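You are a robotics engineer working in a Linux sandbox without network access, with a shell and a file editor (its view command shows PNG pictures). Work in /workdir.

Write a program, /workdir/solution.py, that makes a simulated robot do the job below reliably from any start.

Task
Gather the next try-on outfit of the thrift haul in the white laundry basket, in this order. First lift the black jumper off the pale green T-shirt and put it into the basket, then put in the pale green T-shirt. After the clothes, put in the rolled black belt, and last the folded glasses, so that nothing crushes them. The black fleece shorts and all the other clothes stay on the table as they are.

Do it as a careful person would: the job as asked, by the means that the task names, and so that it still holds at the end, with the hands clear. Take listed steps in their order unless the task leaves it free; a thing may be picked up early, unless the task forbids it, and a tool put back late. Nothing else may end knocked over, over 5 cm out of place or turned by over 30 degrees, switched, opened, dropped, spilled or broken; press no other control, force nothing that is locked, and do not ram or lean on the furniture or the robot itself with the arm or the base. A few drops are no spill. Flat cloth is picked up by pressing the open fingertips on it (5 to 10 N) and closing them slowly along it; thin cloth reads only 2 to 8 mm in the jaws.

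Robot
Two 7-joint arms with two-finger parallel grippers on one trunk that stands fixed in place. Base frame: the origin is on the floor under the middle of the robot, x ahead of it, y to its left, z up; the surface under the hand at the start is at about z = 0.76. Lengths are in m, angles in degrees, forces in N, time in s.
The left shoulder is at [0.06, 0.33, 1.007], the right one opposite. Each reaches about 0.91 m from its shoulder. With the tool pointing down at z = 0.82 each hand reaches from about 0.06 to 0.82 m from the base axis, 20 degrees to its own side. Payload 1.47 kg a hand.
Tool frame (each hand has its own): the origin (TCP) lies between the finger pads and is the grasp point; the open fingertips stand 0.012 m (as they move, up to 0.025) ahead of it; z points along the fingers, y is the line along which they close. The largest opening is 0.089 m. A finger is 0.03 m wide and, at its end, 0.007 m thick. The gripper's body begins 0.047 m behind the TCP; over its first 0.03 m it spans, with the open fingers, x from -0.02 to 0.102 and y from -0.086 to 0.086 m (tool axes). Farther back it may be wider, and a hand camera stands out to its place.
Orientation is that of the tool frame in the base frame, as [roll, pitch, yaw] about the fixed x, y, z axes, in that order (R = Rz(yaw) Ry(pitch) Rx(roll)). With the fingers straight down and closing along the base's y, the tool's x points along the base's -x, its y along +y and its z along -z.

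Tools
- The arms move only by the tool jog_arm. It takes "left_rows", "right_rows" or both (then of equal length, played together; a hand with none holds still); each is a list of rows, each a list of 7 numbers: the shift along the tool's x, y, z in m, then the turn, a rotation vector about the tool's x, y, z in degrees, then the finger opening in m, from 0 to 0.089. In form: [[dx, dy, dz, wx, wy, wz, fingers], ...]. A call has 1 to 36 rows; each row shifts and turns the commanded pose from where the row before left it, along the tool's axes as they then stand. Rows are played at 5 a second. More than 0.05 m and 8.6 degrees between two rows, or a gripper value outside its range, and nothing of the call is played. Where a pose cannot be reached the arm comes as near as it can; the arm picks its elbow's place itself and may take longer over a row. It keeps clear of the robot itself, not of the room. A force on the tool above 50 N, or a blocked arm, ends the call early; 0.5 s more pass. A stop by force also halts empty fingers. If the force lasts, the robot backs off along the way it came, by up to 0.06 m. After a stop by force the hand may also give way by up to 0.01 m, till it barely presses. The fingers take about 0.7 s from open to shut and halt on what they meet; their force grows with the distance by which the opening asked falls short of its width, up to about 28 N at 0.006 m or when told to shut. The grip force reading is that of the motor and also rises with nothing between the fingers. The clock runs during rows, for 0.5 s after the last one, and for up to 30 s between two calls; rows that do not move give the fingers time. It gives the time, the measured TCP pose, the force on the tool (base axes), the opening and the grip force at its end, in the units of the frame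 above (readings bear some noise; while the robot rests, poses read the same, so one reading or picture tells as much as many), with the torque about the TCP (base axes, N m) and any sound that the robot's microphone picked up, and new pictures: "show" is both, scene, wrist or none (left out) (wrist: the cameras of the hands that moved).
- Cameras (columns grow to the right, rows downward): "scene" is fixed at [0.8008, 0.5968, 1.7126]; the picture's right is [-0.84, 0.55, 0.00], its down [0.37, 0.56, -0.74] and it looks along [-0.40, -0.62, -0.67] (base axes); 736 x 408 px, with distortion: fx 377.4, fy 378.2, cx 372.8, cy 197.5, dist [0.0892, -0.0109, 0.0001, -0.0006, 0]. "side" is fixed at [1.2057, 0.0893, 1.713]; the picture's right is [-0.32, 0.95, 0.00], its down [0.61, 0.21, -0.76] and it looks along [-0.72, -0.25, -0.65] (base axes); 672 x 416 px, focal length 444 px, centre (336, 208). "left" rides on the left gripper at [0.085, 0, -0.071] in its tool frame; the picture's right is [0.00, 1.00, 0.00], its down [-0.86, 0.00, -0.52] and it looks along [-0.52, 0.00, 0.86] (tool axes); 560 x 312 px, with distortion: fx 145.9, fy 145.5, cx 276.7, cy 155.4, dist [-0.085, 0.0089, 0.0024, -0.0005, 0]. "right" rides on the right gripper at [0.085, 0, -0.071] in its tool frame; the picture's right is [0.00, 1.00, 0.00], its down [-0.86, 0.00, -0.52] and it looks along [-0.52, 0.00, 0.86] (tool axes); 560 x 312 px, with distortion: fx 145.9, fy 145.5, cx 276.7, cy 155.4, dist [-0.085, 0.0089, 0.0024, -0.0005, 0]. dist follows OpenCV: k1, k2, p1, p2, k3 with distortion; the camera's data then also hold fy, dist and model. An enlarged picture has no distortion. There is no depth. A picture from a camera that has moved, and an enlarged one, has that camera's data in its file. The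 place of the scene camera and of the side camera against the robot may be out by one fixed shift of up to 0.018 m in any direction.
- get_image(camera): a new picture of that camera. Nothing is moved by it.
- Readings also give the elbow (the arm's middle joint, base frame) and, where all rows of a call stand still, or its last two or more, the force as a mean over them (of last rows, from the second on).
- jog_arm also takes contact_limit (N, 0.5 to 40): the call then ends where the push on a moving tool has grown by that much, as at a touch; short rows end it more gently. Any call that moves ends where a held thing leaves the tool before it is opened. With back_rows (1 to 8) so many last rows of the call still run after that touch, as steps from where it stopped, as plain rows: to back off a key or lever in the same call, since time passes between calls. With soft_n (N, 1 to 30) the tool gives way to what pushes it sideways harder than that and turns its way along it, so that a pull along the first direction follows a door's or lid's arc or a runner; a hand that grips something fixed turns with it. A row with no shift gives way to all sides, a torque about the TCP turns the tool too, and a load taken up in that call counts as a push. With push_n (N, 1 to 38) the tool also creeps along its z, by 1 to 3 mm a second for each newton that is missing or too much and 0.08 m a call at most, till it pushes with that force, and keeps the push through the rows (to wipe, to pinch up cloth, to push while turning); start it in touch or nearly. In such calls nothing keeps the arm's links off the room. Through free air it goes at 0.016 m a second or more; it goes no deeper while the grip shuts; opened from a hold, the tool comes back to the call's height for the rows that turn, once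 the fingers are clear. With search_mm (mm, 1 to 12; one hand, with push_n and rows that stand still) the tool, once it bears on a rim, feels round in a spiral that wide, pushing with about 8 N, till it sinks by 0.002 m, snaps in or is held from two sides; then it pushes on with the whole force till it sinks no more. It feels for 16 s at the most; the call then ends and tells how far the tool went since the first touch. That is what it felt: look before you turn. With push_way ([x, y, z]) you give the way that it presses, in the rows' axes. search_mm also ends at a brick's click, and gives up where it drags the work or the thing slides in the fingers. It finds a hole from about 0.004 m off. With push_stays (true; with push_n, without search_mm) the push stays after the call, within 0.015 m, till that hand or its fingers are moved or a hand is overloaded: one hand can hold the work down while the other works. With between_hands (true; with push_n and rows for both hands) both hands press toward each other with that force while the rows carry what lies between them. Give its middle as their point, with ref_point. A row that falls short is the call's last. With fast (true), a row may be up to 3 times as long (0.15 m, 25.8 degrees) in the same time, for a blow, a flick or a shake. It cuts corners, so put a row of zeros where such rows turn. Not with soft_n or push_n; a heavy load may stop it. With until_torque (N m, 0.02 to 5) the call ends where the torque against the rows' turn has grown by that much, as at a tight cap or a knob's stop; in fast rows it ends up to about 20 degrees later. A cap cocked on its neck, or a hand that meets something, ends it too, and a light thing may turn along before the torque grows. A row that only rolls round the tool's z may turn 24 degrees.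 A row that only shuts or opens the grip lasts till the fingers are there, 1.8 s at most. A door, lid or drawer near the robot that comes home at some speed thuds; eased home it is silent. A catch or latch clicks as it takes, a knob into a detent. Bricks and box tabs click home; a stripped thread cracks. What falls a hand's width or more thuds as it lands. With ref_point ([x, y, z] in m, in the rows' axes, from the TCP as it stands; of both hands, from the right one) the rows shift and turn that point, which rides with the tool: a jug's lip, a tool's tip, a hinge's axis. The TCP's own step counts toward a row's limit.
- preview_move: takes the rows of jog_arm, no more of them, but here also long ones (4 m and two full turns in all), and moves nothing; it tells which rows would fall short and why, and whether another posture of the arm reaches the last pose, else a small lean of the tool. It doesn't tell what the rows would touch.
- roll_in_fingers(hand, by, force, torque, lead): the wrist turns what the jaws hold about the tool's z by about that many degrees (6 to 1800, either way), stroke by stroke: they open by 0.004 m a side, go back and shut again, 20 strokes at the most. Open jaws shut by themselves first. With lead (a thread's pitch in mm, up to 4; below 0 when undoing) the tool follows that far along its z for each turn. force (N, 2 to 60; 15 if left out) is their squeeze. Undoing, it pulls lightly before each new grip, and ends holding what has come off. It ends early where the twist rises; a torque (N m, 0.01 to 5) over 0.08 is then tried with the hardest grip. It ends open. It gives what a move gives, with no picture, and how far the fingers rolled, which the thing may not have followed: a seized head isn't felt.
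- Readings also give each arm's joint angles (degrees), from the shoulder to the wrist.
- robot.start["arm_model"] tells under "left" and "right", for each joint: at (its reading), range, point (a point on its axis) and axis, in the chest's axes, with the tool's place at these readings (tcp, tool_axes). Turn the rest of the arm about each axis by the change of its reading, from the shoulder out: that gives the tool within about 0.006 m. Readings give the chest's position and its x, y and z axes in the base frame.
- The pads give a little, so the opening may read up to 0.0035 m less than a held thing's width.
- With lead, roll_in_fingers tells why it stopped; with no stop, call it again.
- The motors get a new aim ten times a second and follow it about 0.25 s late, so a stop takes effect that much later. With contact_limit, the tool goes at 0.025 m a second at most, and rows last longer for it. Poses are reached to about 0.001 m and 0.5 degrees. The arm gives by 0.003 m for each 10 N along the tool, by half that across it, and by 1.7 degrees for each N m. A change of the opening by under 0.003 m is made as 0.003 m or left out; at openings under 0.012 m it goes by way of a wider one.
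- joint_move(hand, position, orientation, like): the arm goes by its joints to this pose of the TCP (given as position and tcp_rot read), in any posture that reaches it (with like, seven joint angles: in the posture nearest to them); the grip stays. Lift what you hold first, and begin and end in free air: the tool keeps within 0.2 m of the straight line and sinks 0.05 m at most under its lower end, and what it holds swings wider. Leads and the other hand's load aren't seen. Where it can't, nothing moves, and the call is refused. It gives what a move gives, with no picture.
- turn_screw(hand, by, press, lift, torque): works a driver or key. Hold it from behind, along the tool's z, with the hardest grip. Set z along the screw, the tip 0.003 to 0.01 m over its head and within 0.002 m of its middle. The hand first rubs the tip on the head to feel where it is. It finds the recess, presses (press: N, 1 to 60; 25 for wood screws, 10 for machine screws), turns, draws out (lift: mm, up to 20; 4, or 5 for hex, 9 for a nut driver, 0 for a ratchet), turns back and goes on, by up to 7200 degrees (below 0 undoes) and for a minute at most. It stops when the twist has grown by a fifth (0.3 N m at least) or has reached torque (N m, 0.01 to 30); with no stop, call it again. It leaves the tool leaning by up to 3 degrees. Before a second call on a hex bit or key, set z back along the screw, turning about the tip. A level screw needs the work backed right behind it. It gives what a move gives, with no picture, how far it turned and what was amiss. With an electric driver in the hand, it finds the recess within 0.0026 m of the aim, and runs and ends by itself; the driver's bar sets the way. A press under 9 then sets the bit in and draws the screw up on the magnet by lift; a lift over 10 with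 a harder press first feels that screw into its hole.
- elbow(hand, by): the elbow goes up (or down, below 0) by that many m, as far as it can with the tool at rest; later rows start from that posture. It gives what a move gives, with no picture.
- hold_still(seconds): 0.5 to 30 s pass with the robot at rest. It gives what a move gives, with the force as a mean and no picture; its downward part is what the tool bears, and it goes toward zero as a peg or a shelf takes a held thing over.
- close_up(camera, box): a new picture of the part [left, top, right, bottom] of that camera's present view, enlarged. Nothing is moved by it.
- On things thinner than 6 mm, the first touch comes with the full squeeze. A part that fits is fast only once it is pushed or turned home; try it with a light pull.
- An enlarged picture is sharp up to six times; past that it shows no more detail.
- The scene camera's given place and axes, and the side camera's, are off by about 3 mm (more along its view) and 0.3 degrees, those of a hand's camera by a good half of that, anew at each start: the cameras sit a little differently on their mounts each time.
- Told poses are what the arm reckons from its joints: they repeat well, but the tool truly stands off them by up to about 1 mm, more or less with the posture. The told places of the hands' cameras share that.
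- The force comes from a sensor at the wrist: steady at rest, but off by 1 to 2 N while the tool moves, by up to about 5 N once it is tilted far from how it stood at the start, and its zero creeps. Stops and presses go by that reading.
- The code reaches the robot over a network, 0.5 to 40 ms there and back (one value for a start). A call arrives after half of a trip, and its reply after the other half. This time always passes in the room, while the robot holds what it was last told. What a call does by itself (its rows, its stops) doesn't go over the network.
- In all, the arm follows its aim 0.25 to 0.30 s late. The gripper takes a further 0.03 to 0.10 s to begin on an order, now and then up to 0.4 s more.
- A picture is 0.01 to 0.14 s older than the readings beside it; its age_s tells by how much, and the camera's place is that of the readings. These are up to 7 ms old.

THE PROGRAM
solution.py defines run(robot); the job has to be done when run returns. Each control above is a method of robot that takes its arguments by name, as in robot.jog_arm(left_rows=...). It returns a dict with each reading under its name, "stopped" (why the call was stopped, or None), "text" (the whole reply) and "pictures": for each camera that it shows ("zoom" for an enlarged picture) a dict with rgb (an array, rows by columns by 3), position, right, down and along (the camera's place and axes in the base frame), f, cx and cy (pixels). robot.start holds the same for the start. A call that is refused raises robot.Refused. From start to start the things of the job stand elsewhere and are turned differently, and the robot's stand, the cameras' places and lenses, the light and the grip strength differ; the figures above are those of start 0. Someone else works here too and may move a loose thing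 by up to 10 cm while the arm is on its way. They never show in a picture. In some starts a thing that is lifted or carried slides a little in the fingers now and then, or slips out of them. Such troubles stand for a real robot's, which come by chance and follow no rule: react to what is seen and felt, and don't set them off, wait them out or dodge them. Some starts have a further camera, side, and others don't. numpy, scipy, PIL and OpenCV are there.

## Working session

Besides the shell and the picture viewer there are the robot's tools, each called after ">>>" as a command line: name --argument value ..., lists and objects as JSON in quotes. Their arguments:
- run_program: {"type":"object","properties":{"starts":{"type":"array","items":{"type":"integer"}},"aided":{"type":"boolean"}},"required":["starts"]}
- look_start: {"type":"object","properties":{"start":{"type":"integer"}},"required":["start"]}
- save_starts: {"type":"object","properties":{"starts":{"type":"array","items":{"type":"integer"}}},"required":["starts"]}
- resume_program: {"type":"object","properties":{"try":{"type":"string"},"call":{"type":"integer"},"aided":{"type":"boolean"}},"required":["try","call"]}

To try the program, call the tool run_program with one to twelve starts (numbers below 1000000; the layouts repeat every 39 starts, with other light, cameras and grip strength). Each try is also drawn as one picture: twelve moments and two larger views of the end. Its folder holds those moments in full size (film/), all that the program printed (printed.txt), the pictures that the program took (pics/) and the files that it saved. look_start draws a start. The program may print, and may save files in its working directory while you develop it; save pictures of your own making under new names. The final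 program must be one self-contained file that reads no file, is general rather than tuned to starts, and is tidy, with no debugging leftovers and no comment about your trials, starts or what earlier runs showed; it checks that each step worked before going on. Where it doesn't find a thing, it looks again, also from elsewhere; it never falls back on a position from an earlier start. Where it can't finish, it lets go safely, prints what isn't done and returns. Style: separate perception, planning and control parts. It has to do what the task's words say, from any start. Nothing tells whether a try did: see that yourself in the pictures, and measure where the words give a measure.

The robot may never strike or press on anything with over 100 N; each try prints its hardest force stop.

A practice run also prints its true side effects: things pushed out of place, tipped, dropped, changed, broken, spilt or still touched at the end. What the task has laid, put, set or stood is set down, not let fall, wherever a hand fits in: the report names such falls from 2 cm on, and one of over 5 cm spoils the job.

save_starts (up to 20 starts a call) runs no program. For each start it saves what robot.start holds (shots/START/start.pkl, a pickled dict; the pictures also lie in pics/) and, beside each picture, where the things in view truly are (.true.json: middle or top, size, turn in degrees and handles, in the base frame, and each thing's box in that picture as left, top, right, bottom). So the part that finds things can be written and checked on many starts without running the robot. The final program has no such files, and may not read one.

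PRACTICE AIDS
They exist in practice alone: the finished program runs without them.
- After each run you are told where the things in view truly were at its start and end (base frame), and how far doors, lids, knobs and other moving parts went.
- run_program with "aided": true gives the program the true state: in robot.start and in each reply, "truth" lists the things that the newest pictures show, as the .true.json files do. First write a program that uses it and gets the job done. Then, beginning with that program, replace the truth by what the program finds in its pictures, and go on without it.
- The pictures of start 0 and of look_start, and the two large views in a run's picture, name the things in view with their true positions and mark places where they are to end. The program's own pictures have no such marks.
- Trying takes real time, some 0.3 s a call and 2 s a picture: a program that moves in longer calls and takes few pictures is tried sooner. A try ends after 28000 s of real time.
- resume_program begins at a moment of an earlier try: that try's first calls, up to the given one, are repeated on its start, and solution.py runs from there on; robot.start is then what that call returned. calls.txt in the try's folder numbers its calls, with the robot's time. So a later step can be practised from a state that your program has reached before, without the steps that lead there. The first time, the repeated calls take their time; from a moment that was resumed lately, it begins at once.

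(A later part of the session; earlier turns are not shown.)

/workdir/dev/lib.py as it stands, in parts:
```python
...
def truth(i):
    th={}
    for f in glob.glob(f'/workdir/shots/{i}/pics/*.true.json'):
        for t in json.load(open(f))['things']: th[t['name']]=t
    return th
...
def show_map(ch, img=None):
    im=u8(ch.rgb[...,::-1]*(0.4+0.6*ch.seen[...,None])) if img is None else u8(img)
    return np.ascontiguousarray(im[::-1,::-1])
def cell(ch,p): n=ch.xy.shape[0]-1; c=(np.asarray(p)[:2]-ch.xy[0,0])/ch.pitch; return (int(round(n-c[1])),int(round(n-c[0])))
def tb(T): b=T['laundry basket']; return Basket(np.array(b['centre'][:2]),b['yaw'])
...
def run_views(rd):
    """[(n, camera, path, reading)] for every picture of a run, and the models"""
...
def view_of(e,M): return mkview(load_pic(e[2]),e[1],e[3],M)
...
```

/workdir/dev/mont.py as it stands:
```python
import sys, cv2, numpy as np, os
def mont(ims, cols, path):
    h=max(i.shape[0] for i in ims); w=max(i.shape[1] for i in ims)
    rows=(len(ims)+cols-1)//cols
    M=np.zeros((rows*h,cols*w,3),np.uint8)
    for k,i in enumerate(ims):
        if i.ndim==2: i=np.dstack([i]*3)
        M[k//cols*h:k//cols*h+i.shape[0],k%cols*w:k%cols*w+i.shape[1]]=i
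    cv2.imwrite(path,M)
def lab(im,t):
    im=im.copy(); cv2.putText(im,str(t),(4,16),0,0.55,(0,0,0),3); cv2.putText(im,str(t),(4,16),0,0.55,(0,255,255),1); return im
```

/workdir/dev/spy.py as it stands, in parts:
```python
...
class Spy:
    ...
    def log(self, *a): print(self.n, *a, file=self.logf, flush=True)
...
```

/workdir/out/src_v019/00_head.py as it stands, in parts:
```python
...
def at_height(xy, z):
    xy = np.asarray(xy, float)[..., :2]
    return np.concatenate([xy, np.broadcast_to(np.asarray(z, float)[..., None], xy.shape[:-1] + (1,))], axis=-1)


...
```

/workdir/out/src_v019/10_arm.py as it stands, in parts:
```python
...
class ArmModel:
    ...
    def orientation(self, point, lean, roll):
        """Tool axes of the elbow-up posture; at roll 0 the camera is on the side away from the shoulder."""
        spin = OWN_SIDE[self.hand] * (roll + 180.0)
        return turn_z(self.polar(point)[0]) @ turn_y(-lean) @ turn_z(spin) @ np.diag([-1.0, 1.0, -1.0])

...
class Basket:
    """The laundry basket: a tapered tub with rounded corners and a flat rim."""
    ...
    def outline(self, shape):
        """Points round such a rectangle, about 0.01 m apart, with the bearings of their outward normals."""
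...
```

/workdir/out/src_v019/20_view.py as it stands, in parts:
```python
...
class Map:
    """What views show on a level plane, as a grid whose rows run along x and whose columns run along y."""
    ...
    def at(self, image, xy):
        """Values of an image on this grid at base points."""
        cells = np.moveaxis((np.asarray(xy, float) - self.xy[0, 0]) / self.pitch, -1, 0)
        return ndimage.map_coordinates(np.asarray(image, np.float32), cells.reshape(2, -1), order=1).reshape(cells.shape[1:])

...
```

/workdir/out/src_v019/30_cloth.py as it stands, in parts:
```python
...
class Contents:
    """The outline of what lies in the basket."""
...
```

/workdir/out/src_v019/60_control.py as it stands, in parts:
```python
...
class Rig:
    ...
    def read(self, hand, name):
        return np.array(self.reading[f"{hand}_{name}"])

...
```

```bash
cd /workdir && cat src/25_basket.py src/30_cloth.py
```

```text
# -- the basket ---------------------------------------------------------------

def edge_field(chart, blur, faint=5.0):
    """Edges as vectors of their doubled bearing, no longer than 1, so that light and dark sides count alike."""
    logs = chart.logs(blur)
    along_x, along_y = (gradient / chart.pitch for gradient in np.gradient(logs, axis=(1, 2)))
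    field = np.stack([(along_x ** 2 - along_y ** 2).mean(0), (2 * along_x * along_y).mean(0)])
    return field / (np.hypot(*field) + faint ** 2) * (chart.inset(chart.seen) > 3 * blur)


def rim_points(basket):
    """Points along both edges of the rim, with the doubled bearings of their normals."""
    points, normals = (np.concatenate(part) for part in zip(basket.outline(Basket.RIM), basket.outline(Basket.MOUTH)))
    return points, heading(2 * normals).T


def search_basket(views, near, span):
    """The poses within span of a place at which the rim lies best on the edges of all views."""
    charts = [Map([view], near, span + 0.36, Basket.RIM_Z, 0.005) for view in views]
    chart = charts[0]
    field = sum(np.array([each.smooth(part, 0.004 if view.on_hand else 0.008) for part in edge_field(each, 0.004)])
                for view, each in zip(views, charts))
    allowed = np.abs(chart.xy - near[:2]).max(axis=-1) <= span
    middle, found = int(0.35 / chart.pitch), []
    for yaw in np.arange(0.0, 180.0, 3.0):
        points, normals = rim_points(Basket(np.zeros(2), yaw))
        cells = tuple(np.round(points / chart.pitch).astype(int).T + middle)
        score = 0.0
        for part, weights in zip(field, normals):
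            kernel = np.zeros((2 * middle + 1,) * 2, np.float32)
            np.add.at(kernel, cells, weights)
            score = score + cv2.filter2D(part, -1, kernel, borderType=cv2.BORDER_CONSTANT)
        centre, value = chart.peak(np.where(allowed, score, -np.inf))
        found.append((value, Basket(centre, yaw)))
    return [basket for _, basket in sorted(found, key=lambda each: -each[0])[:4]]


def find_basket(views, near, span):
    """The basket, and how well its rim fits from 0 to 1; the last fit prefers the hands' cameras, which are exact."""
    guesses = search_basket(views, near, span)
    charts = [Map([view], guesses[0].centre, 0.45, Basket.RIM_Z, 0.003)
              for view in [view for view in views if view.on_hand] or views]
    fields = [edge_field(chart, 0.003) for chart in charts]
    field = np.array([charts[0].smooth(part, 0.002) for part in sum(fields)])

    def misfit(pose):
        points, normals = rim_points(Basket(pose[:2], pose[2]))
        return -np.mean(sum(charts[0].at(part, points) * weights for part, weights in zip(field, normals)))

    simplex = np.vstack([np.zeros(3), np.diag([0.008, 0.008, 2.0])])
    best = min((optimize.minimize(misfit, pose, method="Nelder-Mead",
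                                  options={"initial_simplex": pose + simplex, "xatol": 1e-3, "fatol": 1e-3})
                for pose in np.array([[*guess.centre, guess.yaw] for guess in guesses])), key=lambda fit: fit.fun)
    basket = Basket(best.x[:2], float(best.x[2]))
    seen = sum(chart.at(chart.seen, rim_points(basket)[0]).mean() for chart in charts)
    return basket, float(-best.fun / max(seen, 0.7))


class BasketWatch:
    """Follows the basket with the fixed cameras. They are off by a steady shift, so they tell just how it has moved."""

    GOOD_FIT = 0.52

    def __init__(self, basket, views):
        self.origin = basket
        fits = {camera: find_basket([view], basket.centre, 0.06) for camera, view in views.items() if not view.on_hand}
        self.seen_as = {camera: seen for camera, (seen, fit) in fits.items() if fit > self.GOOD_FIT}

    def place(self, camera, view, near):
        """Where the basket stands by that camera's view; None if too much of it is hidden."""
        (seen, fit), before = find_basket([view], near, 0.15), self.seen_as[camera]
        if fit < self.GOOD_FIT:
            return None
        return Basket(self.origin.centre + seen.centre - before.centre,
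                      self.origin.yaw + wrapped(seen.yaw - before.yaw, 180.0))


# -- the clothes --------------------------------------------------------------

class Colours:
    """A map sorted by colour. Colours are taken against the table's own, which undoes light and colour cast."""

    def __init__(self, view, centre, half, z, pitch=0.004):
        self.chart = chart = Map([view], centre, half, z, pitch)
        red, green, blue = chart.logs(0.003) - self.table_logs(view)[:, None, None]
        light, over_red, over_blue = (red + green + blue) / 3, green - red, green - blue
        self.black = chart.seen & (light < -1.0)
        self.green = (chart.seen & (light > -0.9) & (over_red > 0.06) & (over_blue < 0.5)
                      & (over_red + 0.6 * over_blue > 0.115))
        self.bare = chart.seen & (light > -0.7) & (np.abs(over_red) < 0.15) & (np.abs(over_blue) < 0.25) & ~self.green

    @staticmethod
    def table_logs(view):
        """The prevailing light colour in front of the robot."""
        chart = Map([view], (0.58, -0.08), 0.40, TABLE_Z, 0.008)
        logs = chart.logs(0.004)[:, chart.seen] if chart.seen.any() else np.log(view.rgb.reshape(-1, 3).T + 6.0)
        logs = logs[:, logs.mean(axis=0) >= np.percentile(logs.mean(axis=0), 45)]
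        return np.median(logs - logs.mean(axis=0), axis=1) + np.median(logs.mean(axis=0))


def pinches_on(chart, cloth, middle, z, margin=0.045):
    """Places well within a piece of cloth, the nearer its middle the better; the jaws close across its length."""
    inset = chart.inset(cloth)
    spread = np.cov(chart.xy[cloth].T)
    across = bearing(np.linalg.eigh(spread)[1][:, 0])
    sparse = np.zeros_like(cloth)
    sparse[::4, ::4] = True
    chosen = sparse & (inset >= min(margin, 0.7 * inset.max()))
    costs = (np.linalg.norm(chart.xy[chosen] - middle, axis=1) / 0.05) ** 2
    order = np.argsort(costs)[:70]
    return [Pinch(at_height(xy, z), across, cost) for xy, cost in zip(chart.xy[chosen][order], costs[order])]


class Pile:
    """Finds the two garments on the table, and tells the jumper from the other black clothes."""

    CENTRE, HALF = (0.62, 0.0), 0.62

    def __init__(self):
        self.others = None       # the other black clothes, as the first look showed them
        self.place = None        # where the jumper lay on the T-shirt
        self.outline = None      # points round the part of the table that the two covered
        self.touched = False

    def forget_if_untouched(self):
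        if not self.touched:
            self.others = None

    def _sort(self, view, basket):
        colours = Colours(view, self.CENTRE, self.HALF, TABLE_Z + 0.03)
        chart = colours.chart
        on_table = (chart.xy[..., 0] > 0.22) & ~basket.screens(view.position, at_height(chart.xy, TABLE_Z + 0.03))
        return chart, chart.opened(colours.black & on_table, 0.02), chart.opened(colours.green & on_table, 0.007)

    def jumper(self, view, basket):
        chart, black, green = self._sort(view, basket)
        if self.others is None:
            return self._first_look(chart, black, green)
        cloth = chart.patches(chart.opened(black & ~self.others, 0.046), 0.02)
        cloth = [patch for patch in cloth if chart.xy[patch][:, 0].mean() > 0.3]
        if not cloth:
            return []
        return pinches_on(chart, cloth[0], chart.xy[cloth[0]].mean(axis=0), TABLE_Z + 0.04)

    def _first_look(self, chart, black, green):
        """The jumper is the black cloth by the green; the rest of the black reaches away to one side of it."""
        black = chart.opened(black, 0.046)
        beside_black = chart.inset(~black) < 0.03
        strips = [patch for patch in chart.patches(green, 0.001) if (patch & beside_black).any()]
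        if not strips:
            return []
        from_green = chart.inset(~strips[0])
        heaps = [patch for patch in chart.patches(black, 0.04) if from_green[patch].min() < 0.03]
        if not heaps:
            return []
        heap = heaps[0]
        middle = chart.xy[heap & (from_green < 0.19)].mean(axis=0)
        along = np.linalg.eigh(np.cov(chart.xy[heap].T))[1][:, 1]
        along *= np.sign(along @ (chart.xy[heap].mean(axis=0) - chart.xy[strips[0]].mean(axis=0)))
        beyond = (chart.xy - middle) @ along
        if chart.seen[np.linalg.norm(chart.xy - middle, axis=-1) < 0.16].mean() < 0.95:
            return []
        self.place = middle
        self.others = (beyond > 0.085) & (chart.inset(~heap) < 0.06)
        self.outline = chart.xy[(heap & (beyond < 0.085)) | strips[0]][::7]
        return [pinch for pinch in pinches_on(chart, heap, middle, TABLE_Z + 0.04, 0.07)
                if (pinch.point[:2] - middle) @ along < 0.025]

    def t_shirt(self, view, basket):
        chart, _, green = self._sort(view, basket)
        cloth = chart.patches(chart.opened(chart.closed(green, 0.012), 0.015), 0.008)
        if not cloth:
            return []
        return pinches_on(chart, cloth[0], chart.xy[cloth[0]].mean(axis=0), TABLE_Z + 0.015)

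    def t_shirt_gone(self, views, basket):
        """Whether the table shows bare where the T-shirt lay, and no camera shows the T-shirt there."""
        bare, green = [0.0], [0.0]
        for view in views:
            colours = Colours(view, self.place, 0.08, TABLE_Z + 0.015)
            visible = ~basket.screens(view.position, at_height(colours.chart.xy, TABLE_Z))
            bare.append(np.mean(colours.bare & visible))
            green.append(np.mean(colours.green))
        return max(bare) > 0.8 and max(green) < 0.1


def covers(view, point, colour):
    """Whether cloth of that colour lies all round a point, as far as the view shows it."""
    colours = Colours(view, point, 0.028, point[2])
    seen = colours.chart.seen
    return seen.mean() < 0.3 or getattr(colours, colour)[seen].mean() > 0.7


def free_places(view, known_table, basket):
    """Places with bare table all round them, between points that are known to be on the table."""
    colours = Colours(view, Pile.CENTRE, Pile.HALF, TABLE_Z)
    chart = colours.chart
    corners = np.vstack([known_table, basket.outline(Basket.FLOOR)[0]])
    table = np.zeros(chart.seen.shape, np.uint8)
    cells = ((corners - chart.xy[0, 0]) / chart.pitch)[:, ::-1].astype(np.int32)
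    cv2.fillConvexPoly(table, cv2.convexHull(np.ascontiguousarray(cells)), 1)
    room = (chart.inset(colours.bare) > 0.085) & (chart.inset(table) > 0.05) & (basket.outside(chart.xy, Basket.RIM) > 0.1)
    return chart.xy[::5, ::5][room[::5, ::5]]


def cloth_in_basket(view, basket, colour):
    """The area of one colour that shows within the basket, and pinches on what of it lies over the rim."""
    colours = Colours(view, basket.centre, 0.36, Basket.RIM_Z, 0.002)
    chart, cloth = colours.chart, getattr(colours, colour)
    within = chart.opened(cloth, 0.008) & (basket.outside(chart.xy, Basket.MOUTH) < 0)
    points, normals = basket.outline(np.mean([Basket.RIM, Basket.MOUTH], axis=0))
    covered = np.all([chart.at(cloth, points + step * heading(normals)) > 0.5 for step in (-0.006, 0.0, 0.006)], axis=0)
    width = ndimage.uniform_filter1d(covered.astype(float), 9, mode="wrap")
    over = np.flatnonzero(covered & np.roll(covered, 1))
    return chart.area(within), [Pinch(at_height(points[i], Basket.RIM_Z + 0.005), normals[i] + 90.0,
                                      6 * (width.max() - width[i]), leeway=25.0) for i in over]


class Contents:
    """The outline of what lies in the basket."""

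    def __init__(self, view, basket):
        z = Basket.FLOOR_Z + 0.04
        colours = Colours(view, basket.centre, 0.32, z)
        self.basket, self.chart = basket, colours.chart
        chart, eye = self.chart, view.position
        at_rim = chart.xy + (eye[:2] - chart.xy) * (Basket.RIM_Z - z) / (eye[2] - z)
        hidden = ~chart.seen | (basket.outside(at_rim, Basket.MOUTH) > 0)
        filled = chart.opened(colours.black | colours.green, 0.008) & (basket.outside(chart.xy, Basket.FLOOR) < 0.02)
        filled = chart.closed(filled | hidden, 0.012)
        self.depths = chart.inset(filled) - chart.inset(~filled)

    def depth(self, local):
        """How far points, given in the basket's own axes, lie within it; negative on the bare floor."""
        return self.chart.at(self.depths, self.basket.to_base(local))
```

```bash
cd /workdir && cat src/35_small.py; cat dev/settle.py dev/heaps.py dev/calls.py; ls runs | tail -14
```

```text
# -- the belt and the glasses -------------------------------------------------

BELT_RADIUS = 0.0415
BELT_WIDTH = 0.038
BELT_TOP = TABLE_Z + BELT_WIDTH


def hat(chart, image, radius, dark=True):
    """By how much things narrower than twice the radius are darker, or else lighter, than their surroundings."""
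    return cv2.morphologyEx(np.asarray(image, np.float32), cv2.MORPH_BLACKHAT if dark else cv2.MORPH_TOPHAT,
                            disc(radius / chart.pitch))


def mean_under(image, kernel):
    return cv2.filter2D(image.astype(np.float32), -1, (kernel / kernel.sum()).astype(np.float32),
                        borderType=cv2.BORDER_CONSTANT)


def open_table(chart, views, basket):
    """Cells of a map that are seen, that lie in front of the robot and that the basket does not screen."""
    screened = basket.screens(views[0].position, at_height(chart.xy, TABLE_Z + 0.02))
    return chart.seen & (chart.xy[..., 0] > 0.15) & ~screened


def find_belts(views, centre, half, basket):
    """Dark rings of windings of the roll's size, the likeliest first; failing those, a roll that stands on its edge."""
    chart = Map(views, centre, half, BELT_TOP, 0.0012)
    visible = open_table(chart, views, basket)
    if not visible.any():
        return []
    light = chart.logs(0.0007).mean(axis=0)
    dark = light < np.percentile(light[visible], 75) - 0.5
    offsets = chart.offsets(BELT_RADIUS + 0.003)
    radii, angles = np.linalg.norm(offsets, axis=-1), np.degrees(np.arctan2(offsets[..., 1], offsets[..., 0]))
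    ring = (radii > 0.021) & (radii < BELT_RADIUS + 0.002)
    kernels = (np.moveaxis(heading(2 * angles), -1, 0) * ring / ring.sum()).astype(np.float32)
    field = edge_field(chart, 0.0007, 35.0)
    score = sum(cv2.filter2D(part.astype(np.float32), -1, kernel) for part, kernel in zip(field, kernels))
    score *= visible & (mean_under(dark & chart.seen, ring) > 0.6 * mean_under(chart.seen, ring))
    found = []
    while score.max() > 0.33 and len(found) < 3:
        near, value = chart.peak(score)
        middle = middle_of_windings(chart, field, near)
        found.append(Sighting(middle, buckle_bearing(views, middle), value, period=360.0))
        score[np.linalg.norm(chart.xy - near, axis=-1) < 0.07] = 0.0
    return found or rolls_on_edge(views, centre, half, basket)


def middle_of_windings(chart, field, near):
    """The point through which the normals of the windings pass."""
    offsets = chart.xy - near
    radii = np.linalg.norm(offsets, axis=-1)
    ring = (radii > 0.023) & (radii < BELT_RADIUS + 0.002)
    angles = np.degrees(np.arctan2(field[1][ring], field[0][ring])) / 2
    tangents = heading(angles + 90.0)
    misses = np.sum(tangents * offsets[ring], axis=1)
    shift = np.zeros(2)
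    for _ in range(4):
        weights = np.hypot(*field[:, ring]) ** 2 / (1 + ((misses - tangents @ shift) / 0.004) ** 2)
        shift = np.linalg.lstsq(tangents * weights[:, None], misses * weights, rcond=None)[0]
    return near + shift


def rolls_on_edge(views, centre, half, basket):
    """Patches, darker and greyer than the table all round them, that have the outline of a roll on its edge."""
    chart = Map(views, centre, half, TABLE_Z + BELT_RADIUS, 0.0025)
    visible = open_table(chart, views, basket)
    red, _, blue = chart.logs(0.0012)
    shade = 2 * red - blue
    darker, found = hat(chart, shade, 0.055), []
    for least in (0.45, 0.6, 0.8, 1.0):
        dark = ndimage.binary_fill_holes(chart.closed((darker > least) & visible, 0.005))
        for blob in chart.patches(chart.opened(dark, 0.005), 0.0022):
            middle, angle, misfit = fit_roll_on_edge(chart.xy[blob], views[0].position)
            gap = chart.inset(~blob)
            around = shade[visible & (gap > 0.01) & (gap < 0.03)]
            if misfit < 0.0045 and len(around) and np.mean(around > np.median(shade[blob]) + 0.35) > 0.85:
                found.append(Sighting(middle, angle, -misfit, top=TABLE_Z + 2 * BELT_RADIUS))
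    return sorted(found, key=lambda roll: -roll.score)[:1]


def fit_roll_on_edge(points, eye):
    """Middle, bearing and misfit of the roll that covers those points, seen from an eye, at its axis's height."""
    directions, angles = heading(np.arange(0, 360, 15)), np.arange(0.0, 180.0, 2.0)
    middle = points.mean(axis=0)
    axis = at_height(middle, TABLE_Z + BELT_RADIUS)
    rims = np.array([[BELT_RADIUS * c, side * BELT_WIDTH / 2, BELT_RADIUS * s] for c, s in directions for side in (-1, 1)])
    rays = axis + np.array([rims @ turn_z(angle).T for angle in angles]) - eye
    outlines = (eye + rays * (axis[2] - eye[2]) / rays[..., 2:])[..., :2]
    misses = (outlines @ directions.T).max(axis=1) - (points @ directions.T).max(axis=0)
    shifts = misses @ directions * 2 / len(directions)
    misfits = np.sqrt(np.mean((misses - shifts @ directions.T) ** 2, axis=1))
    best = np.argmin(misfits)
    return middle - shifts[best], float(angles[best]), float(misfits[best])


def buckle_bearing(views, middle):
    """The bearing in which thin golden bars stand out from the roll and end after a buckle's length."""
    chart = Map(views, middle, 0.13, TABLE_Z + 0.02, 0.001)
    red, green, blue = chart.logs(0.0007, grain=20.0)
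    golden, brown = hat(chart, green - blue, 0.004, dark=False), hat(chart, red - green, 0.004, dark=False)
    thin = hat(chart, green, 0.003) + hat(chart, green, 0.003, dark=False)
    bars = golden + 0.2 * thin - np.maximum(brown - 0.5 * golden, 0)
    bars = chart.smooth(np.clip(bars, 0, 0.2) * (chart.inset(chart.seen) > 0.003), 0.003)
    angles = np.arange(0.0, 360.0, 2.0)

    def strength(first, last):
        rays = middle + np.arange(first, last, 0.002)[:, None, None] * heading(angles)
        return ndimage.gaussian_filter1d(chart.at(bars, rays).mean(axis=0), 2.5, mode="wrap")

    return float(angles[np.argmax(np.sqrt(strength(0.052, 0.066) * strength(0.066, 0.08)) - 0.7 * strength(0.1, 0.12))])


def find_glasses(views, centre, half, basket):
    """Thin brown lines that fill a box of the glasses' size and leave the ground round it bare, the likeliest first."""
    chart = Map(views, centre, half, TABLE_Z + 0.025, 0.0015)
    lines = brown_lines(chart, open_table(chart, views, basket))
    coarse = Map(views[:1], centre, half - 0.005, TABLE_Z, 0.004)
    density = chart.at(chart.smooth(lines, 0.003), coarse.xy)
    offsets, angles, scores = coarse.offsets(0.125), np.arange(0.0, 180.0, 7.5), []
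    for angle in angles:
        along, across = offsets @ heading(angle), np.abs(offsets @ heading(angle + 90.0))
        beside = np.abs(along) < 0.07
        front, back = (mean_under(density, beside & (across < 0.025) & (side * along > 0)) for side in (1, -1))
        beyond = mean_under(density, (np.abs(np.abs(along) - 0.1) < 0.02) & (across < 0.035))
        flanks = mean_under(density, beside & (np.abs(across - 0.048) < 0.012))
        scores.append(np.sqrt(np.maximum(front * back, 0)) - 1.5 * beyond - 0.7 * flanks)
    score, found = np.max(scores, axis=0), []
    while score.max() > 0.13 and len(found) < 3:
        near, value = coarse.peak(score)
        angle = angles[np.argmax(scores, axis=0).flat[np.argmax(score)]]
        found.append(Sighting(*centred_on(chart.xy[lines > 0.5], near, angle), value))
        score[np.linalg.norm(coarse.xy - near, axis=-1) < 0.09] = 0.0
    return found


def brown_lines(chart, visible):
    """From 0 to 1, how clearly each cell is part of a thin line that is darker and browner than a dull ground."""
    red, green, blue = chart.logs(0.001, grain=20.0)
    brown, thin = hat(chart, red - green, 0.006, dark=False), hat(chart, blue, 0.006)
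    lines = np.clip(np.minimum((brown - 0.02) / 0.04, (thin - 0.05) / 0.1), 0, 1) * (chart.inset(visible) > 0.004)
    gaudy = chart.opened(red - green > 0.65, 0.006)
    labels, _ = ndimage.label(lines > 0.2, np.ones((3, 3)))
    speck = np.bincount(labels.ravel())[labels] * chart.pitch ** 2 < 0.00004
    return lines * (~speck & (chart.inset(~gaudy) > 0.015))


def centred_on(points, middle, angle):
    """Middle and bearing of the points that lie in a box of the glasses' size, given roughly."""
    for _ in range(2):
        axes = heading([angle, angle + 90.0])
        within = points[np.all(np.abs((points - middle) @ axes.T) < [0.085, 0.034], axis=1)]
        if len(within) < 10:
            break
        angle += wrapped(bearing(np.linalg.eigh(np.cov(within.T))[1][:, 1]) - angle, 180.0)
        axes = heading([angle, angle + 90.0])
        middle = np.percentile(within @ axes.T, [3, 97], axis=0).mean(axis=0) @ axes
    return middle, angle
"""settle.py RUNDIRS: for each release in the basket: height of the thing at touch-down, and where it ended"""
import sys,re; sys.path.insert(0,'/workdir/dev')
from lib import *
for rd in sys.argv[1:]:
    if not os.path.exists(rd+'/calls.jsonl'): continue
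    calls={}; T={}
    for l in open(rd+'/calls.jsonl'):
        d=json.loads(l)
        for t in d.get('truth',[]): T[t['name']]=t
        d['T']=dict(T); calls[d['n']]=d
    L=open(rd+'/log.txt').read().split('\n'); out=[]
    for i,l in enumerate(L):
        m=re.match(r'(\d+) set_down Plan\((\w+) basket',l)
        if not m: continue
        f=next(x for x in L[i::-1] if re.match(r'\d+ feel True',x)); n=int(f.split()[0]); w=float(re.search(r' w([\d.]+)',f).group(1))
        name='rolled belt' if w>.074 else 'folded glasses'
        if name not in calls[n+1]['T']: continue
        a=calls[n+1]['T'][name]; b=T[name]
        out.append('%s z%.0f t%.0f -> z%.0f t%.0f d%.0f'%(name[7],1000*(a['centre'][2]-.76),a['tilt'],1000*(b['centre'][2]-.76),b['tilt'],1000*distance(a['centre'],b['centre'])))
    print(rd[5:].replace('start',''),' | '.join(out))
"""heaps.py RUNDIRS: top view of the basket after the T-shirt, with put places and final places"""
import sys,re; sys.path.insert(0,'/workdir/dev')
from lib import *
ims=[]
for rd in sys.argv[1:]:
    E,M=run_views(rd); B=tb(truth(int(rd.split('start')[-1])%39)); byn={e[0]:e for e in E}
    L=open(rd+'/log.txt').read().split('\n')
    n=[int(l.split()[0]) for l in L if 'cloth_in_basket' in l][-1]
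    v=view_of(byn[n],M); ch=Map([v],B.centre,.31,Basket.FLOOR_Z+.04,.002); im=show_map(ch)
    for p in B.outline(Basket.FLOOR)[0]: cv2.circle(im,cell(ch,p),1,(255,255,0),-1)
    T={}
    for l in open(rd+'/calls.jsonl'):
        for t in json.loads(l).get('truth',[]): T[t['name']]=t
    k=0
    for l in L:
        m=re.match(r'\d+ set_down Plan\((\w+) basket .*->\(\[([-\d.]+), ([-\d.]+)',l)
        if m:
            p=np.array([float(m.group(2)),float(m.group(3))]); t=T[['rolled belt','folded glasses'][min(k,1)]]; c=[(0,0,255),(255,0,0)][min(k,1)]; k+=1
            cv2.circle(im,cell(ch,p),6,c,2); cv2.line(im,cell(ch,p),cell(ch,t['centre']),c,2); cv2.putText(im,m.group(1)[0],cell(ch,p+.02),0,.6,c,2)
    ims.append(lab(im,rd.split('/')[-1].replace('start','')))
mont(ims,5,'/workdir/out/a.png')
"""calls.py RUNDIR hand n0 n1 [thing]"""
import sys, json
d,h,a,b=sys.argv[1],sys.argv[2],int(sys.argv[3]),int(sys.argv[4]); th=sys.argv[5] if len(sys.argv)>5 else None
for l in open(d+'/calls.jsonl'):
    r=json.loads(l)
    if a<=r['n']<=b and h+'_position' in r and r['tool'] not in('get_image','close_up'):
        t=[(t['centre'],t.get('yaw'),t.get('tilt')) for t in r.get('truth',[]) if th and th in t['name']]
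        print(r['n'],r['tool'][:5],'%.1f'%r['clock'],r[h+'_position'],r[h+'_tcp_rot'],'F',r[h+'_wrist_force'],'T',r[h+'_ft_torque'],r[h+'_opening'],r[h+'_grasp_force'],*t)
018_start6
018_start7
019_start13
019_start14
019_start16
019_start2
019_start21
019_start22
019_start26
019_start3
019_start36
019_start38
019_start6
019_start8
```

```bash
cd /workdir && for s in 3 16; do echo == $s; head -22 runs/019_start$s/log.txt | cut -c1-190; python3 dev/calls.py runs/019_start$s right 9 19 jumper | cut -c1-200; done; python3 dev/settle.py runs/019_*
```

```text
== 3
7 locate_basket True B([0.495, -0.388] 169.2)T([0.494, -0.391, 0.895] -11.0 tilt 0)
7 jumper [P([0.64, 0.164, 0.8] -102) P([0.64, 0.148, 0.8] -102) P([0.656, 0.164, 0.8] -102) ..44] 
7 garment Plan(right basket ([0.624, 0.132, 0.8] l12 r0)->([0.406, -0.371, 0.857] l0 r0) c1.5) 
10 covers True 
12 feel True r [0.624, 0.132, 0.81] w0.0888 F1.6 t19
13 pinch_cloth  r [0.626, 0.134, 0.816] w0.0032 F8.5 t24
14 pinch_up  r [0.625, 0.133, 0.927] w0.0027 F-1.5 t26
15 STOPPED stopped in row 4 (right hand): the held thing left the tool; the commanded pose is now the measured one
16 !! lay_in_basket Slipped the right hand is empty
17 set_jaws  r [0.626, 0.134, 1.023] w0.0888 F-0.5 t30
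18 let_go  r [0.626, 0.133, 1.138] w0.0884 F-1.8 t32
21 place B([0.495, -0.388] 169.2) 
22 cloth_in_basket [0.000 []] 
26 jumper [P([0.592, 0.148, 0.8] -75) P([0.592, 0.132, 0.8] -75) P([0.576, 0.148, 0.8] -75) ..70] 
26 garment Plan(right basket ([0.576, 0.132, 0.8] l0 r27)->([0.406, -0.371, 0.857] l0 r0) c0.1) 
30 covers True 
32 feel True r [0.576, 0.132, 0.807] w0.0892 F2.8 t52
33 pinch_cloth  r [0.579, 0.132, 0.815] w0.0244 F10.4 t57
34 pinch_up  r [0.577, 0.132, 0.926] w0.0208 F-1.4 t59
40 t_shirt_gone False 
41 place B([0.495, -0.388] 169.2) 
45 place B([0.494, -0.387] 169.3) 
9 jog_a 13.1 [0.6242, 0.1314, 1.1409] [-180.0, -26.3, 39.3] F [-0.2, -0.3, -1.2] T [0.1, -0.1, -0.01] 0.0888 0.0 ([0.657, 0.122, 0.787], None, None)
11 jog_a 15.4 [0.6241, 0.1316, 0.8591] [-179.9, -11.7, 39.2] F [0.0, -0.1, -0.8] T [0.04, -0.01, 0.01] 0.0888 0.1 ([0.657, 0.122, 0.787], None, None)
12 jog_a 18.6 [0.6242, 0.1325, 0.8105] [-179.7, -11.8, 39.7] F [0.0, -0.4, 1.6] T [0.04, 0.06, 0.02] 0.0888 0.0 ([0.658, 0.122, 0.786], None, None)
13 jog_a 24.1 [0.6259, 0.1335, 0.816] [180.0, -12.6, 39.6] F [0.3, -0.3, 8.5] T [0.05, -0.04, 0.04] 0.0032 23.8 ([0.661, 0.124, 0.785], None, None)
14 jog_a 26.1 [0.6246, 0.1329, 0.9268] [179.7, -10.9, 39.6] F [0.4, -0.3, -1.5] T [0.04, -0.02, 0.01] 0.0027 24.3 ([0.661, 0.124, 0.792], None, None)
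15 jog_a 27.4 [0.6258, 0.1338, 1.0234] [179.9, -21.5, 39.6] F [0.0, -0.2, -0.4] T [0.06, -0.02, 0.01] 0.0 19.2 ([0.66, 0.123, 0.787], None, None)
16 hold_ 28.8 [0.6259, 0.1338, 1.0232] [179.9, -21.4, 39.6] F [-0.2, -0.1, -0.4] T [0.04, -0.05, 0.0] 0.0 19.5 ([0.66, 0.123, 0.787], None, None)
17 jog_a 30.3 [0.6258, 0.1339, 1.0231] [179.9, -21.4, 39.6] F [-0.3, -0.3, -0.5] T [0.07, -0.07, 0.0] 0.0888 0.1 ([0.66, 0.123, 0.787], None, None)
18 jog_a 31.5 [0.6259, 0.1332, 1.138] [-179.9, -26.6, 39.5] F [0.2, -0.1, -1.8] T [0.08, -0.06, 0.02] 0.0884 0.1 ([0.66, 0.123, 0.787], None, None)
19 joint 33.9 [0.4094, -0.3755, 1.3578] [-179.9, -14.1, -7.5] F [-0.3, -0.2, -0.5] T [0.03, -0.07, 0.0] 0.0888 0.2 ([0.66, 0.123, 0.787], None, None)
== 16
7 locate_basket True B([0.378, -0.411] 97.2)T([0.378, -0.413, 0.895] -83.0 tilt 0)
7 jumper [P([0.592, 0.164, 0.8] -102) P([0.608, 0.164, 0.8] -102) P([0.592, 0.148, 0.8] -102) ..45] 
7 garment Plan(right basket ([0.576, 0.132, 0.8] l8 r0)->([0.384, -0.455, 0.857] l0 r0) c2.3) 
10 covers True 
12 feel True r [0.577, 0.132, 0.808] w0.0889 F2.5 t20
13 pinch_cloth  r [0.577, 0.134, 0.816] w0.0072 F9.1 t30
14 pinch_up  r [0.577, 0.133, 0.928] w0.0029 F-1.5 t32
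16 STOPPED stopped in row 11 (right hand): the held thing left the tool; the commanded pose is now the measured one
17 !! lay_in_basket Slipped the right hand is empty
18 set_jaws  r [0.408, -0.018, 1.557] w0.0889 F-2.1 t42
18 let_go  r [0.408, -0.018, 1.557] w0.0889 F-2.1 t42
21 place B([0.378, -0.41] 97.2) 
22 cloth_in_basket [0.000 []] 
26 jumper [P([0.432, 0.02, 0.8] -107) P([0.416, 0.02, 0.8] -107) P([0.432, 0.036, 0.8] -107) ..70] 
26 garment Plan(right basket ([0.432, 0.052, 0.8] l0 r63)->([0.384, -0.455, 0.857] l0 r0) c0.7) 
29 covers True 
31 feel True r [0.432, 0.053, 0.814] w0.0889 F2.4 t63
32 pinch_cloth  r [0.433, 0.056, 0.814] w0.0137 F9.5 t68
33 pinch_up  r [0.433, 0.053, 0.927] w0.0086 F-1.2 t70
39 t_shirt_gone False 
40 place B([0.379, -0.412] 97.3) 
44 place B([0.378, -0.411] 97.6) 
9 jog_a 13.5 [0.5758, 0.1309, 1.1404] [-179.8, -19.2, 41.8] F [0.4, 0.4, -0.9] T [-0.03, 0.02, -0.01] 0.0889 0.1 ([0.607, 0.122, 0.787], None, None)
11 jog_a 16.4 [0.5765, 0.1332, 0.8602] [-179.7, -8.3, 41.8] F [-0.3, 0.4, -0.1] T [-0.06, -0.05, -0.01] 0.0889 0.0 ([0.607, 0.122, 0.787], None, None)
12 jog_a 19.6 [0.5769, 0.1322, 0.8083] [179.9, -7.7, 41.9] F [0.2, 0.0, 2.5] T [0.0, 0.12, 0.0] 0.0889 0.4 ([0.608, 0.122, 0.786], None, None)
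13 jog_a 30.0 [0.5774, 0.1343, 0.8158] [-180.0, -8.6, 41.9] F [-0.9, 0.5, 9.1] T [0.03, 0.05, 0.01] 0.0072 6.2 ([0.61, 0.123, 0.785], None, None)
14 jog_a 32.0 [0.5772, 0.133, 0.9277] [179.8, -7.0, 42.0] F [0.5, 0.3, -1.5] T [-0.11, 0.0, -0.01] 0.0029 20.1 ([0.61, 0.123, 0.792], None, None)
15 jog_a 35.6 [0.5771, 0.1353, 1.3599] [179.6, -51.4, 42.3] F [0.7, 1.8, -4.3] T [-0.05, 0.0, -0.1] 0.0025 19.7 ([0.591, 0.164, 1.02], None, None)
16 jog_a 38.5 [0.4075, -0.0184, 1.5583] [-179.9, -67.5, 41.7] F [0.1, 1.4, -1.6] T [0.08, -0.12, -0.14] 0.0 16.2 ([0.441, 0.016, 0.798], None, None)
17 hold_ 39.8 [0.4076, -0.0182, 1.5582] [-179.9, -67.3, 41.7] F [0.6, 1.6, -2.0] T [0.11, -0.14, -0.11] 0.0 15.5 ([0.441, 0.016, 0.798], None, None)
18 jog_a 42.3 [0.4076, -0.0181, 1.5572] [-179.9, -67.3, 41.7] F [0.4, 1.6, -2.1] T [0.12, -0.16, -0.13] 0.0889 0.1 ([0.441, 0.016, 0.798], None, None)
19 joint 44.5 [0.3111, -0.3935, 1.3784] [179.9, -12.1, -14.0] F [0.3, 0.3, -0.1] T [-0.04, 0.06, -0.02] 0.0889 0.0 ([0.441, 0.016, 0.798], None, None)
019_13 b z40 t4 -> z23 t1 d31 | g z71 t27 -> z44 t17 d21
019_14 b z23 t0 -> z23 t1 d1 | g z30 t20 -> z25 t0 d9
019_16 b z37 t1 -> z24 t3 d20 | g z69 t11 -> z61 t6 d2
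019_2 b z25 t2 -> z23 t1 d4 | g z66 t16 -> z26 t71 d32
019_21 b z23 t1 -> z23 t1 d0 | g z63 t18 -> z27 t75 d24
019_22 b z23 t1 -> z23 t1 d10 | g z30 t18 -> z25 t0 d9
019_26 b z23 t1 -> z23 t1 d0 | g z66 t19 -> z25 t0 d26
019_3 b z23 t1 -> z23 t1 d2 | g z31 t18 -> z25 t0 d11
019_36 b z27 t2 -> z24 t4 d8 | g z28 t13 -> z25 t0 d6
019_38 b z63 t1 -> z23 t1 d43 | g z42 t8 -> z26 t71 d34
019_6 b z23 t1 -> z23 t1 d1 | g z63 t6 -> z26 t71 d33
019_8 b z23 t1 -> z23 t1 d1 | g z66 t19 -> z26 t71 d36
```

```bash
cd /workdir && cat > dev/pinches.py <<'E'
import sys,re,glob,json
rows=[]
for rd in sys.argv[1:]:
    try: L=open(rd+'/log.txt').read().split('\n')
    except: continue
    g='j'; plan=''
    for i,l in enumerate(L):
        if 'gather_garment' in l: g='t'
        m=re.match(r'\d+ garment Plan\((\w+) basket \(\[(.*?)\] l(-?\d+) r(-?\d+)\)',l)
        if m: plan=m.groups()
        m=re.match(r'\d+ pinch_cloth .* w([\d.]+)',l)
        if m: w0=m.group(1)
        m=re.match(r'\d+ pinch_up .* w([\d.]+)',l)
        if m:
            nxt=next((x for x in L[i+1:] if 'lay_in_basket' in x),'')
            rows.append((g,float(m.group(1)),w0,plan[0][0],plan[2],plan[3],'SLIP' if 'Slipped' in nxt else '',rd[5:]))
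        if re.match(r'\d+ !! pinch',l): rows.append((g,-1,l[:80],plan[0][0],plan[2],plan[3],'',rd[5:]))
rows.sort()
for g in 'jt':
    R=[r for r in rows if r[0]==g]; print(g,len(R))
    for r in R[:16]: print('  ',r[1:])
    print('  ',[r[1] for r in R[16::4]], [r for r in R[16:] if r[6]])
E
python3 dev/pinches.py runs/01[1-9]_*
```

```text
j 64
   (0.0027, '0.0032', 'r', '12', '0', 'SLIP', '019_start3')
   (0.0029, '0.0072', 'r', '8', '0', 'SLIP', '019_start16')
   (0.004, '0.0075', 'r', '20', '0', '', '019_start38')
   (0.0043, '0.0043', 'r', '12', '0', '', '012_start26')
   (0.0043, '0.0064', 'r', '12', '0', '', '019_start26')
   (0.0086, '0.0137', 'r', '0', '63', '', '019_start16')
   (0.0095, '0.0115', 'l', '0', '0', '', '018_start17')
   (0.0097, '0.0105', 'l', '0', '-0', '', '016_start20')
   (0.0101, '0.0115', 'l', '0', '-0', '', '017_start20')
   (0.0112, '0.0133', 'r', '20', '0', '', '012_start38')
   (0.0132, '0.0139', 'r', '16', '0', '', '011_start2')
   (0.0135, '0.0201', 'r', '0', '37', '', '012_start28')
   (0.0143, '0.0160', 'r', '0', '58', '', '016_start14')
   (0.0144, '0.0156', 'r', '16', '0', '', '019_start2')
   (0.0166, '0.0202', 'l', '0', '12', '', '019_start21')
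   (0.0166, '0.0226', 'r', '3', '54', '', '019_start8')
   [0.0173, 0.0184, 0.0208, 0.0216, 0.0218, 0.022, 0.0221, 0.0224, 0.0225, 0.0229, 0.0232, 0.024] []
t 62
   (0.0039, '0.0039', 'l', '0', '71', '', '017_start24')
   (0.0039, '0.0045', 'r', '0', '-31', '', '012_start28')
   (0.004, '0.0040', 'l', '0', '71', '', '011_start35')
   (0.004, '0.0040', 'l', '0', '72', '', '012_start10')
   (0.004, '0.0040', 'l', '0', '72', '', '017_start10')
   (0.004, '0.0040', 'l', '0', '73', '', '017_start20')
   (0.004, '0.0040', 'l', '0', '74', '', '016_start20')
   (0.004, '0.0040', 'l', '0', '77', '', '011_start0')
   (0.004, '0.0040', 'l', '0', '79', '', '018_start0')
   (0.004, '0.0040', 'l', '0', '83', '', '012_start32')
   (0.004, '0.0044', 'l', '0', '69', '', '017_start34')
   (0.004, '0.0044', 'l', '0', '69', '', '018_start34')
   (0.004, '0.0044', 'l', '0', '83', '', '017_start32')
   (0.004, '0.0044', 'r', '11', '-17', '', '019_start3')
   (0.004, '0.0044', 'r', '18', '0', '', '019_start38')
   (0.004, '0.0061', 'r', '8', '-17', '', '019_start16')
   [0.0041, 0.0041, 0.0041, 0.0043, 0.0044, 0.0045, 0.0048, 0.0048, 0.0048, 0.0052, 0.0071, 0.0086] []
```

```bash
cd /workdir && cat > dev/heaps2.py <<'E'
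"""heaps2.py RUNDIRS: Contents map before the glasses, with put place"""
import sys,re; sys.path.insert(0,'/workdir/dev')
from lib import *
ims=[]
for rd in sys.argv[1:]:
    E,M=run_views(rd); B=tb(truth(int(rd.split('start')[-1])%39)); byn={e[0]:e for e in E}
    L=open(rd+'/log.txt').read().split('\n')
    n0=[int(l.split()[0]) for l in L if 'gather_item True rolled' in l][0]
    n=min(k for k,e in byn.items() if k>n0 and e[1]=='right')
    v=view_of(byn[n],M); ch=Map([v],B.centre,.31,Basket.FLOOR_Z+.04,.002); im=show_map(ch)
    C=Contents(v,B); d=C.chart.at(C.depths,ch.xy); im[np.abs(d)<.0025]=(0,255,0)
    for p in B.outline(Basket.FLOOR)[0]: cv2.circle(im,cell(ch,p),1,(255,255,0),-1)
    T={}
    for l in open(rd+'/calls.jsonl'):
        for t in json.loads(l).get('truth',[]): T[t['name']]=t
    l=[l for l in L if re.match(r'\d+ set_down Plan\((\w+) basket',l)][-1]
    m=re.match(r'\d+ set_down Plan\((\w+) basket .*->\(\[([-\d.]+), ([-\d.]+).* l(-?\d+) r(-?\d+)\) c([\d.]+)',l)
    p=np.array([float(m.group(2)),float(m.group(3))]); h=m.group(1); R=M[h].orientation(at_height(p,.8),float(m.group(4)),float(m.group(5)))
    cv2.line(im,cell(ch,p-.07*R[:2,0]),cell(ch,p+.07*R[:2,0]),(255,0,0),3); cv2.line(im,cell(ch,p-.04*R[:2,1]),cell(ch,p+.04*R[:2,1]),(0,0,255),1)
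    ims.append(lab(im,rd.split('/')[-1].replace('start','')+' '+h[0]+' c'+m.group(6)))
mont(ims,4,'/workdir/out/a.png')
E
cat dev/lib.py | head -60; python3 dev/heaps2.py runs/019_*
```

```text
import glob, pickle, json, sys, os
sys.path.insert(0,'/workdir/dev')
from mont import *
for f in sorted(glob.glob('/workdir/src/*.py')): exec(compile(open(f).read(), f, 'exec'))
STARTS=[i for i in range(40) if i!=31]
def shot(i): return pickle.load(open(f'/workdir/shots/{i}/start.pkl','rb'))
def truth(i):
    th={}
    for f in glob.glob(f'/workdir/shots/{i}/pics/*.true.json'):
        for t in json.load(open(f))['things']: th[t['name']]=t
    return th
def load_pic(path):
    d=json.load(open(path[:-4]+'.json')); d['rgb']=cv2.imread(path)[...,::-1].copy(); return d
def mkview(pic, cam, rd, models):
    v=View(pic, cam in HANDS)
    for h in HANDS:
        m=models[h]; c=m.spheres(np.array(rd[h+'_joint angles']))[0]; k=(m.sphere_link<(5 if h==cam else 9))
        v.hide_spheres(c[k], m.sphere_radius[k]+0.008)
        if h==cam: v.hide_gripper(np.array(rd[h+'_position']), Rotation.from_euler('xyz',rd[h+'_tcp_rot'],degrees=True).as_matrix(), rd[h+'_opening'])
    return v
def start_views(i):
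    s=shot(i); models={h:ArmModel(h,s) for h in HANDS}
    return {c:mkview(p,c,s,models) for c,p in s['pictures'].items()}
def u8(a): return np.clip(a,0,255).astype('u1')
def show_map(ch, img=None):
    im=u8(ch.rgb[...,::-1]*(0.4+0.6*ch.seen[...,None])) if img is None else u8(img)
    return np.ascontiguousarray(im[::-1,::-1])
def cell(ch,p): n=ch.xy.shape[0]-1; c=(np.asarray(p)[:2]-ch.xy[0,0])/ch.pitch; return (int(round(n-c[1])),int(round(n-c[0])))
def tb(T): b=T['laundry basket']; return Basket(np.array(b['centre'][:2]),b['yaw'])
def ring(t): return np.array(t['centre'][:2])-.018*heading(t['yaw'])
def run_views(rd):
    """[(n, camera, path, reading)] for every picture of a run, and the models"""
    i=int(rd.rstrip('/').split('start')[-1])%39; s=shot(i); M={h:ArmModel(h,s) for h in HANDS}
    files=[f for f in sorted(glob.glob(rd+'/pics/*.png')) if not os.path.basename(f).startswith('000')]
    calls=[json.loads(l) for l in open(rd+'/calls.jsonl')]
    last=s
    for c in calls:
        if 'left_position' in c: last=dict(c)
        else: c.update({k:v for k,v in last.items() if k.startswith(('left_','right_'))})
    calls=[c for c in calls if c['tool'] in('get_image','close_up')]
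    return [(c['n'],c['args']['camera'],f,c) for c,f in zip(calls,files)], M
def view_of(e,M): return mkview(load_pic(e[2]),e[1],e[3],M)
def first_views(rd,M):
    s=shot(int(rd.rstrip('/').split('start')[-1])%39)
    return {c:mkview(load_pic(f'{rd}/pics/000_{c}.png'),c,s,M) for c in ('left','right','scene','side') if os.path.exists(f'{rd}/pics/000_{c}.png')}
```

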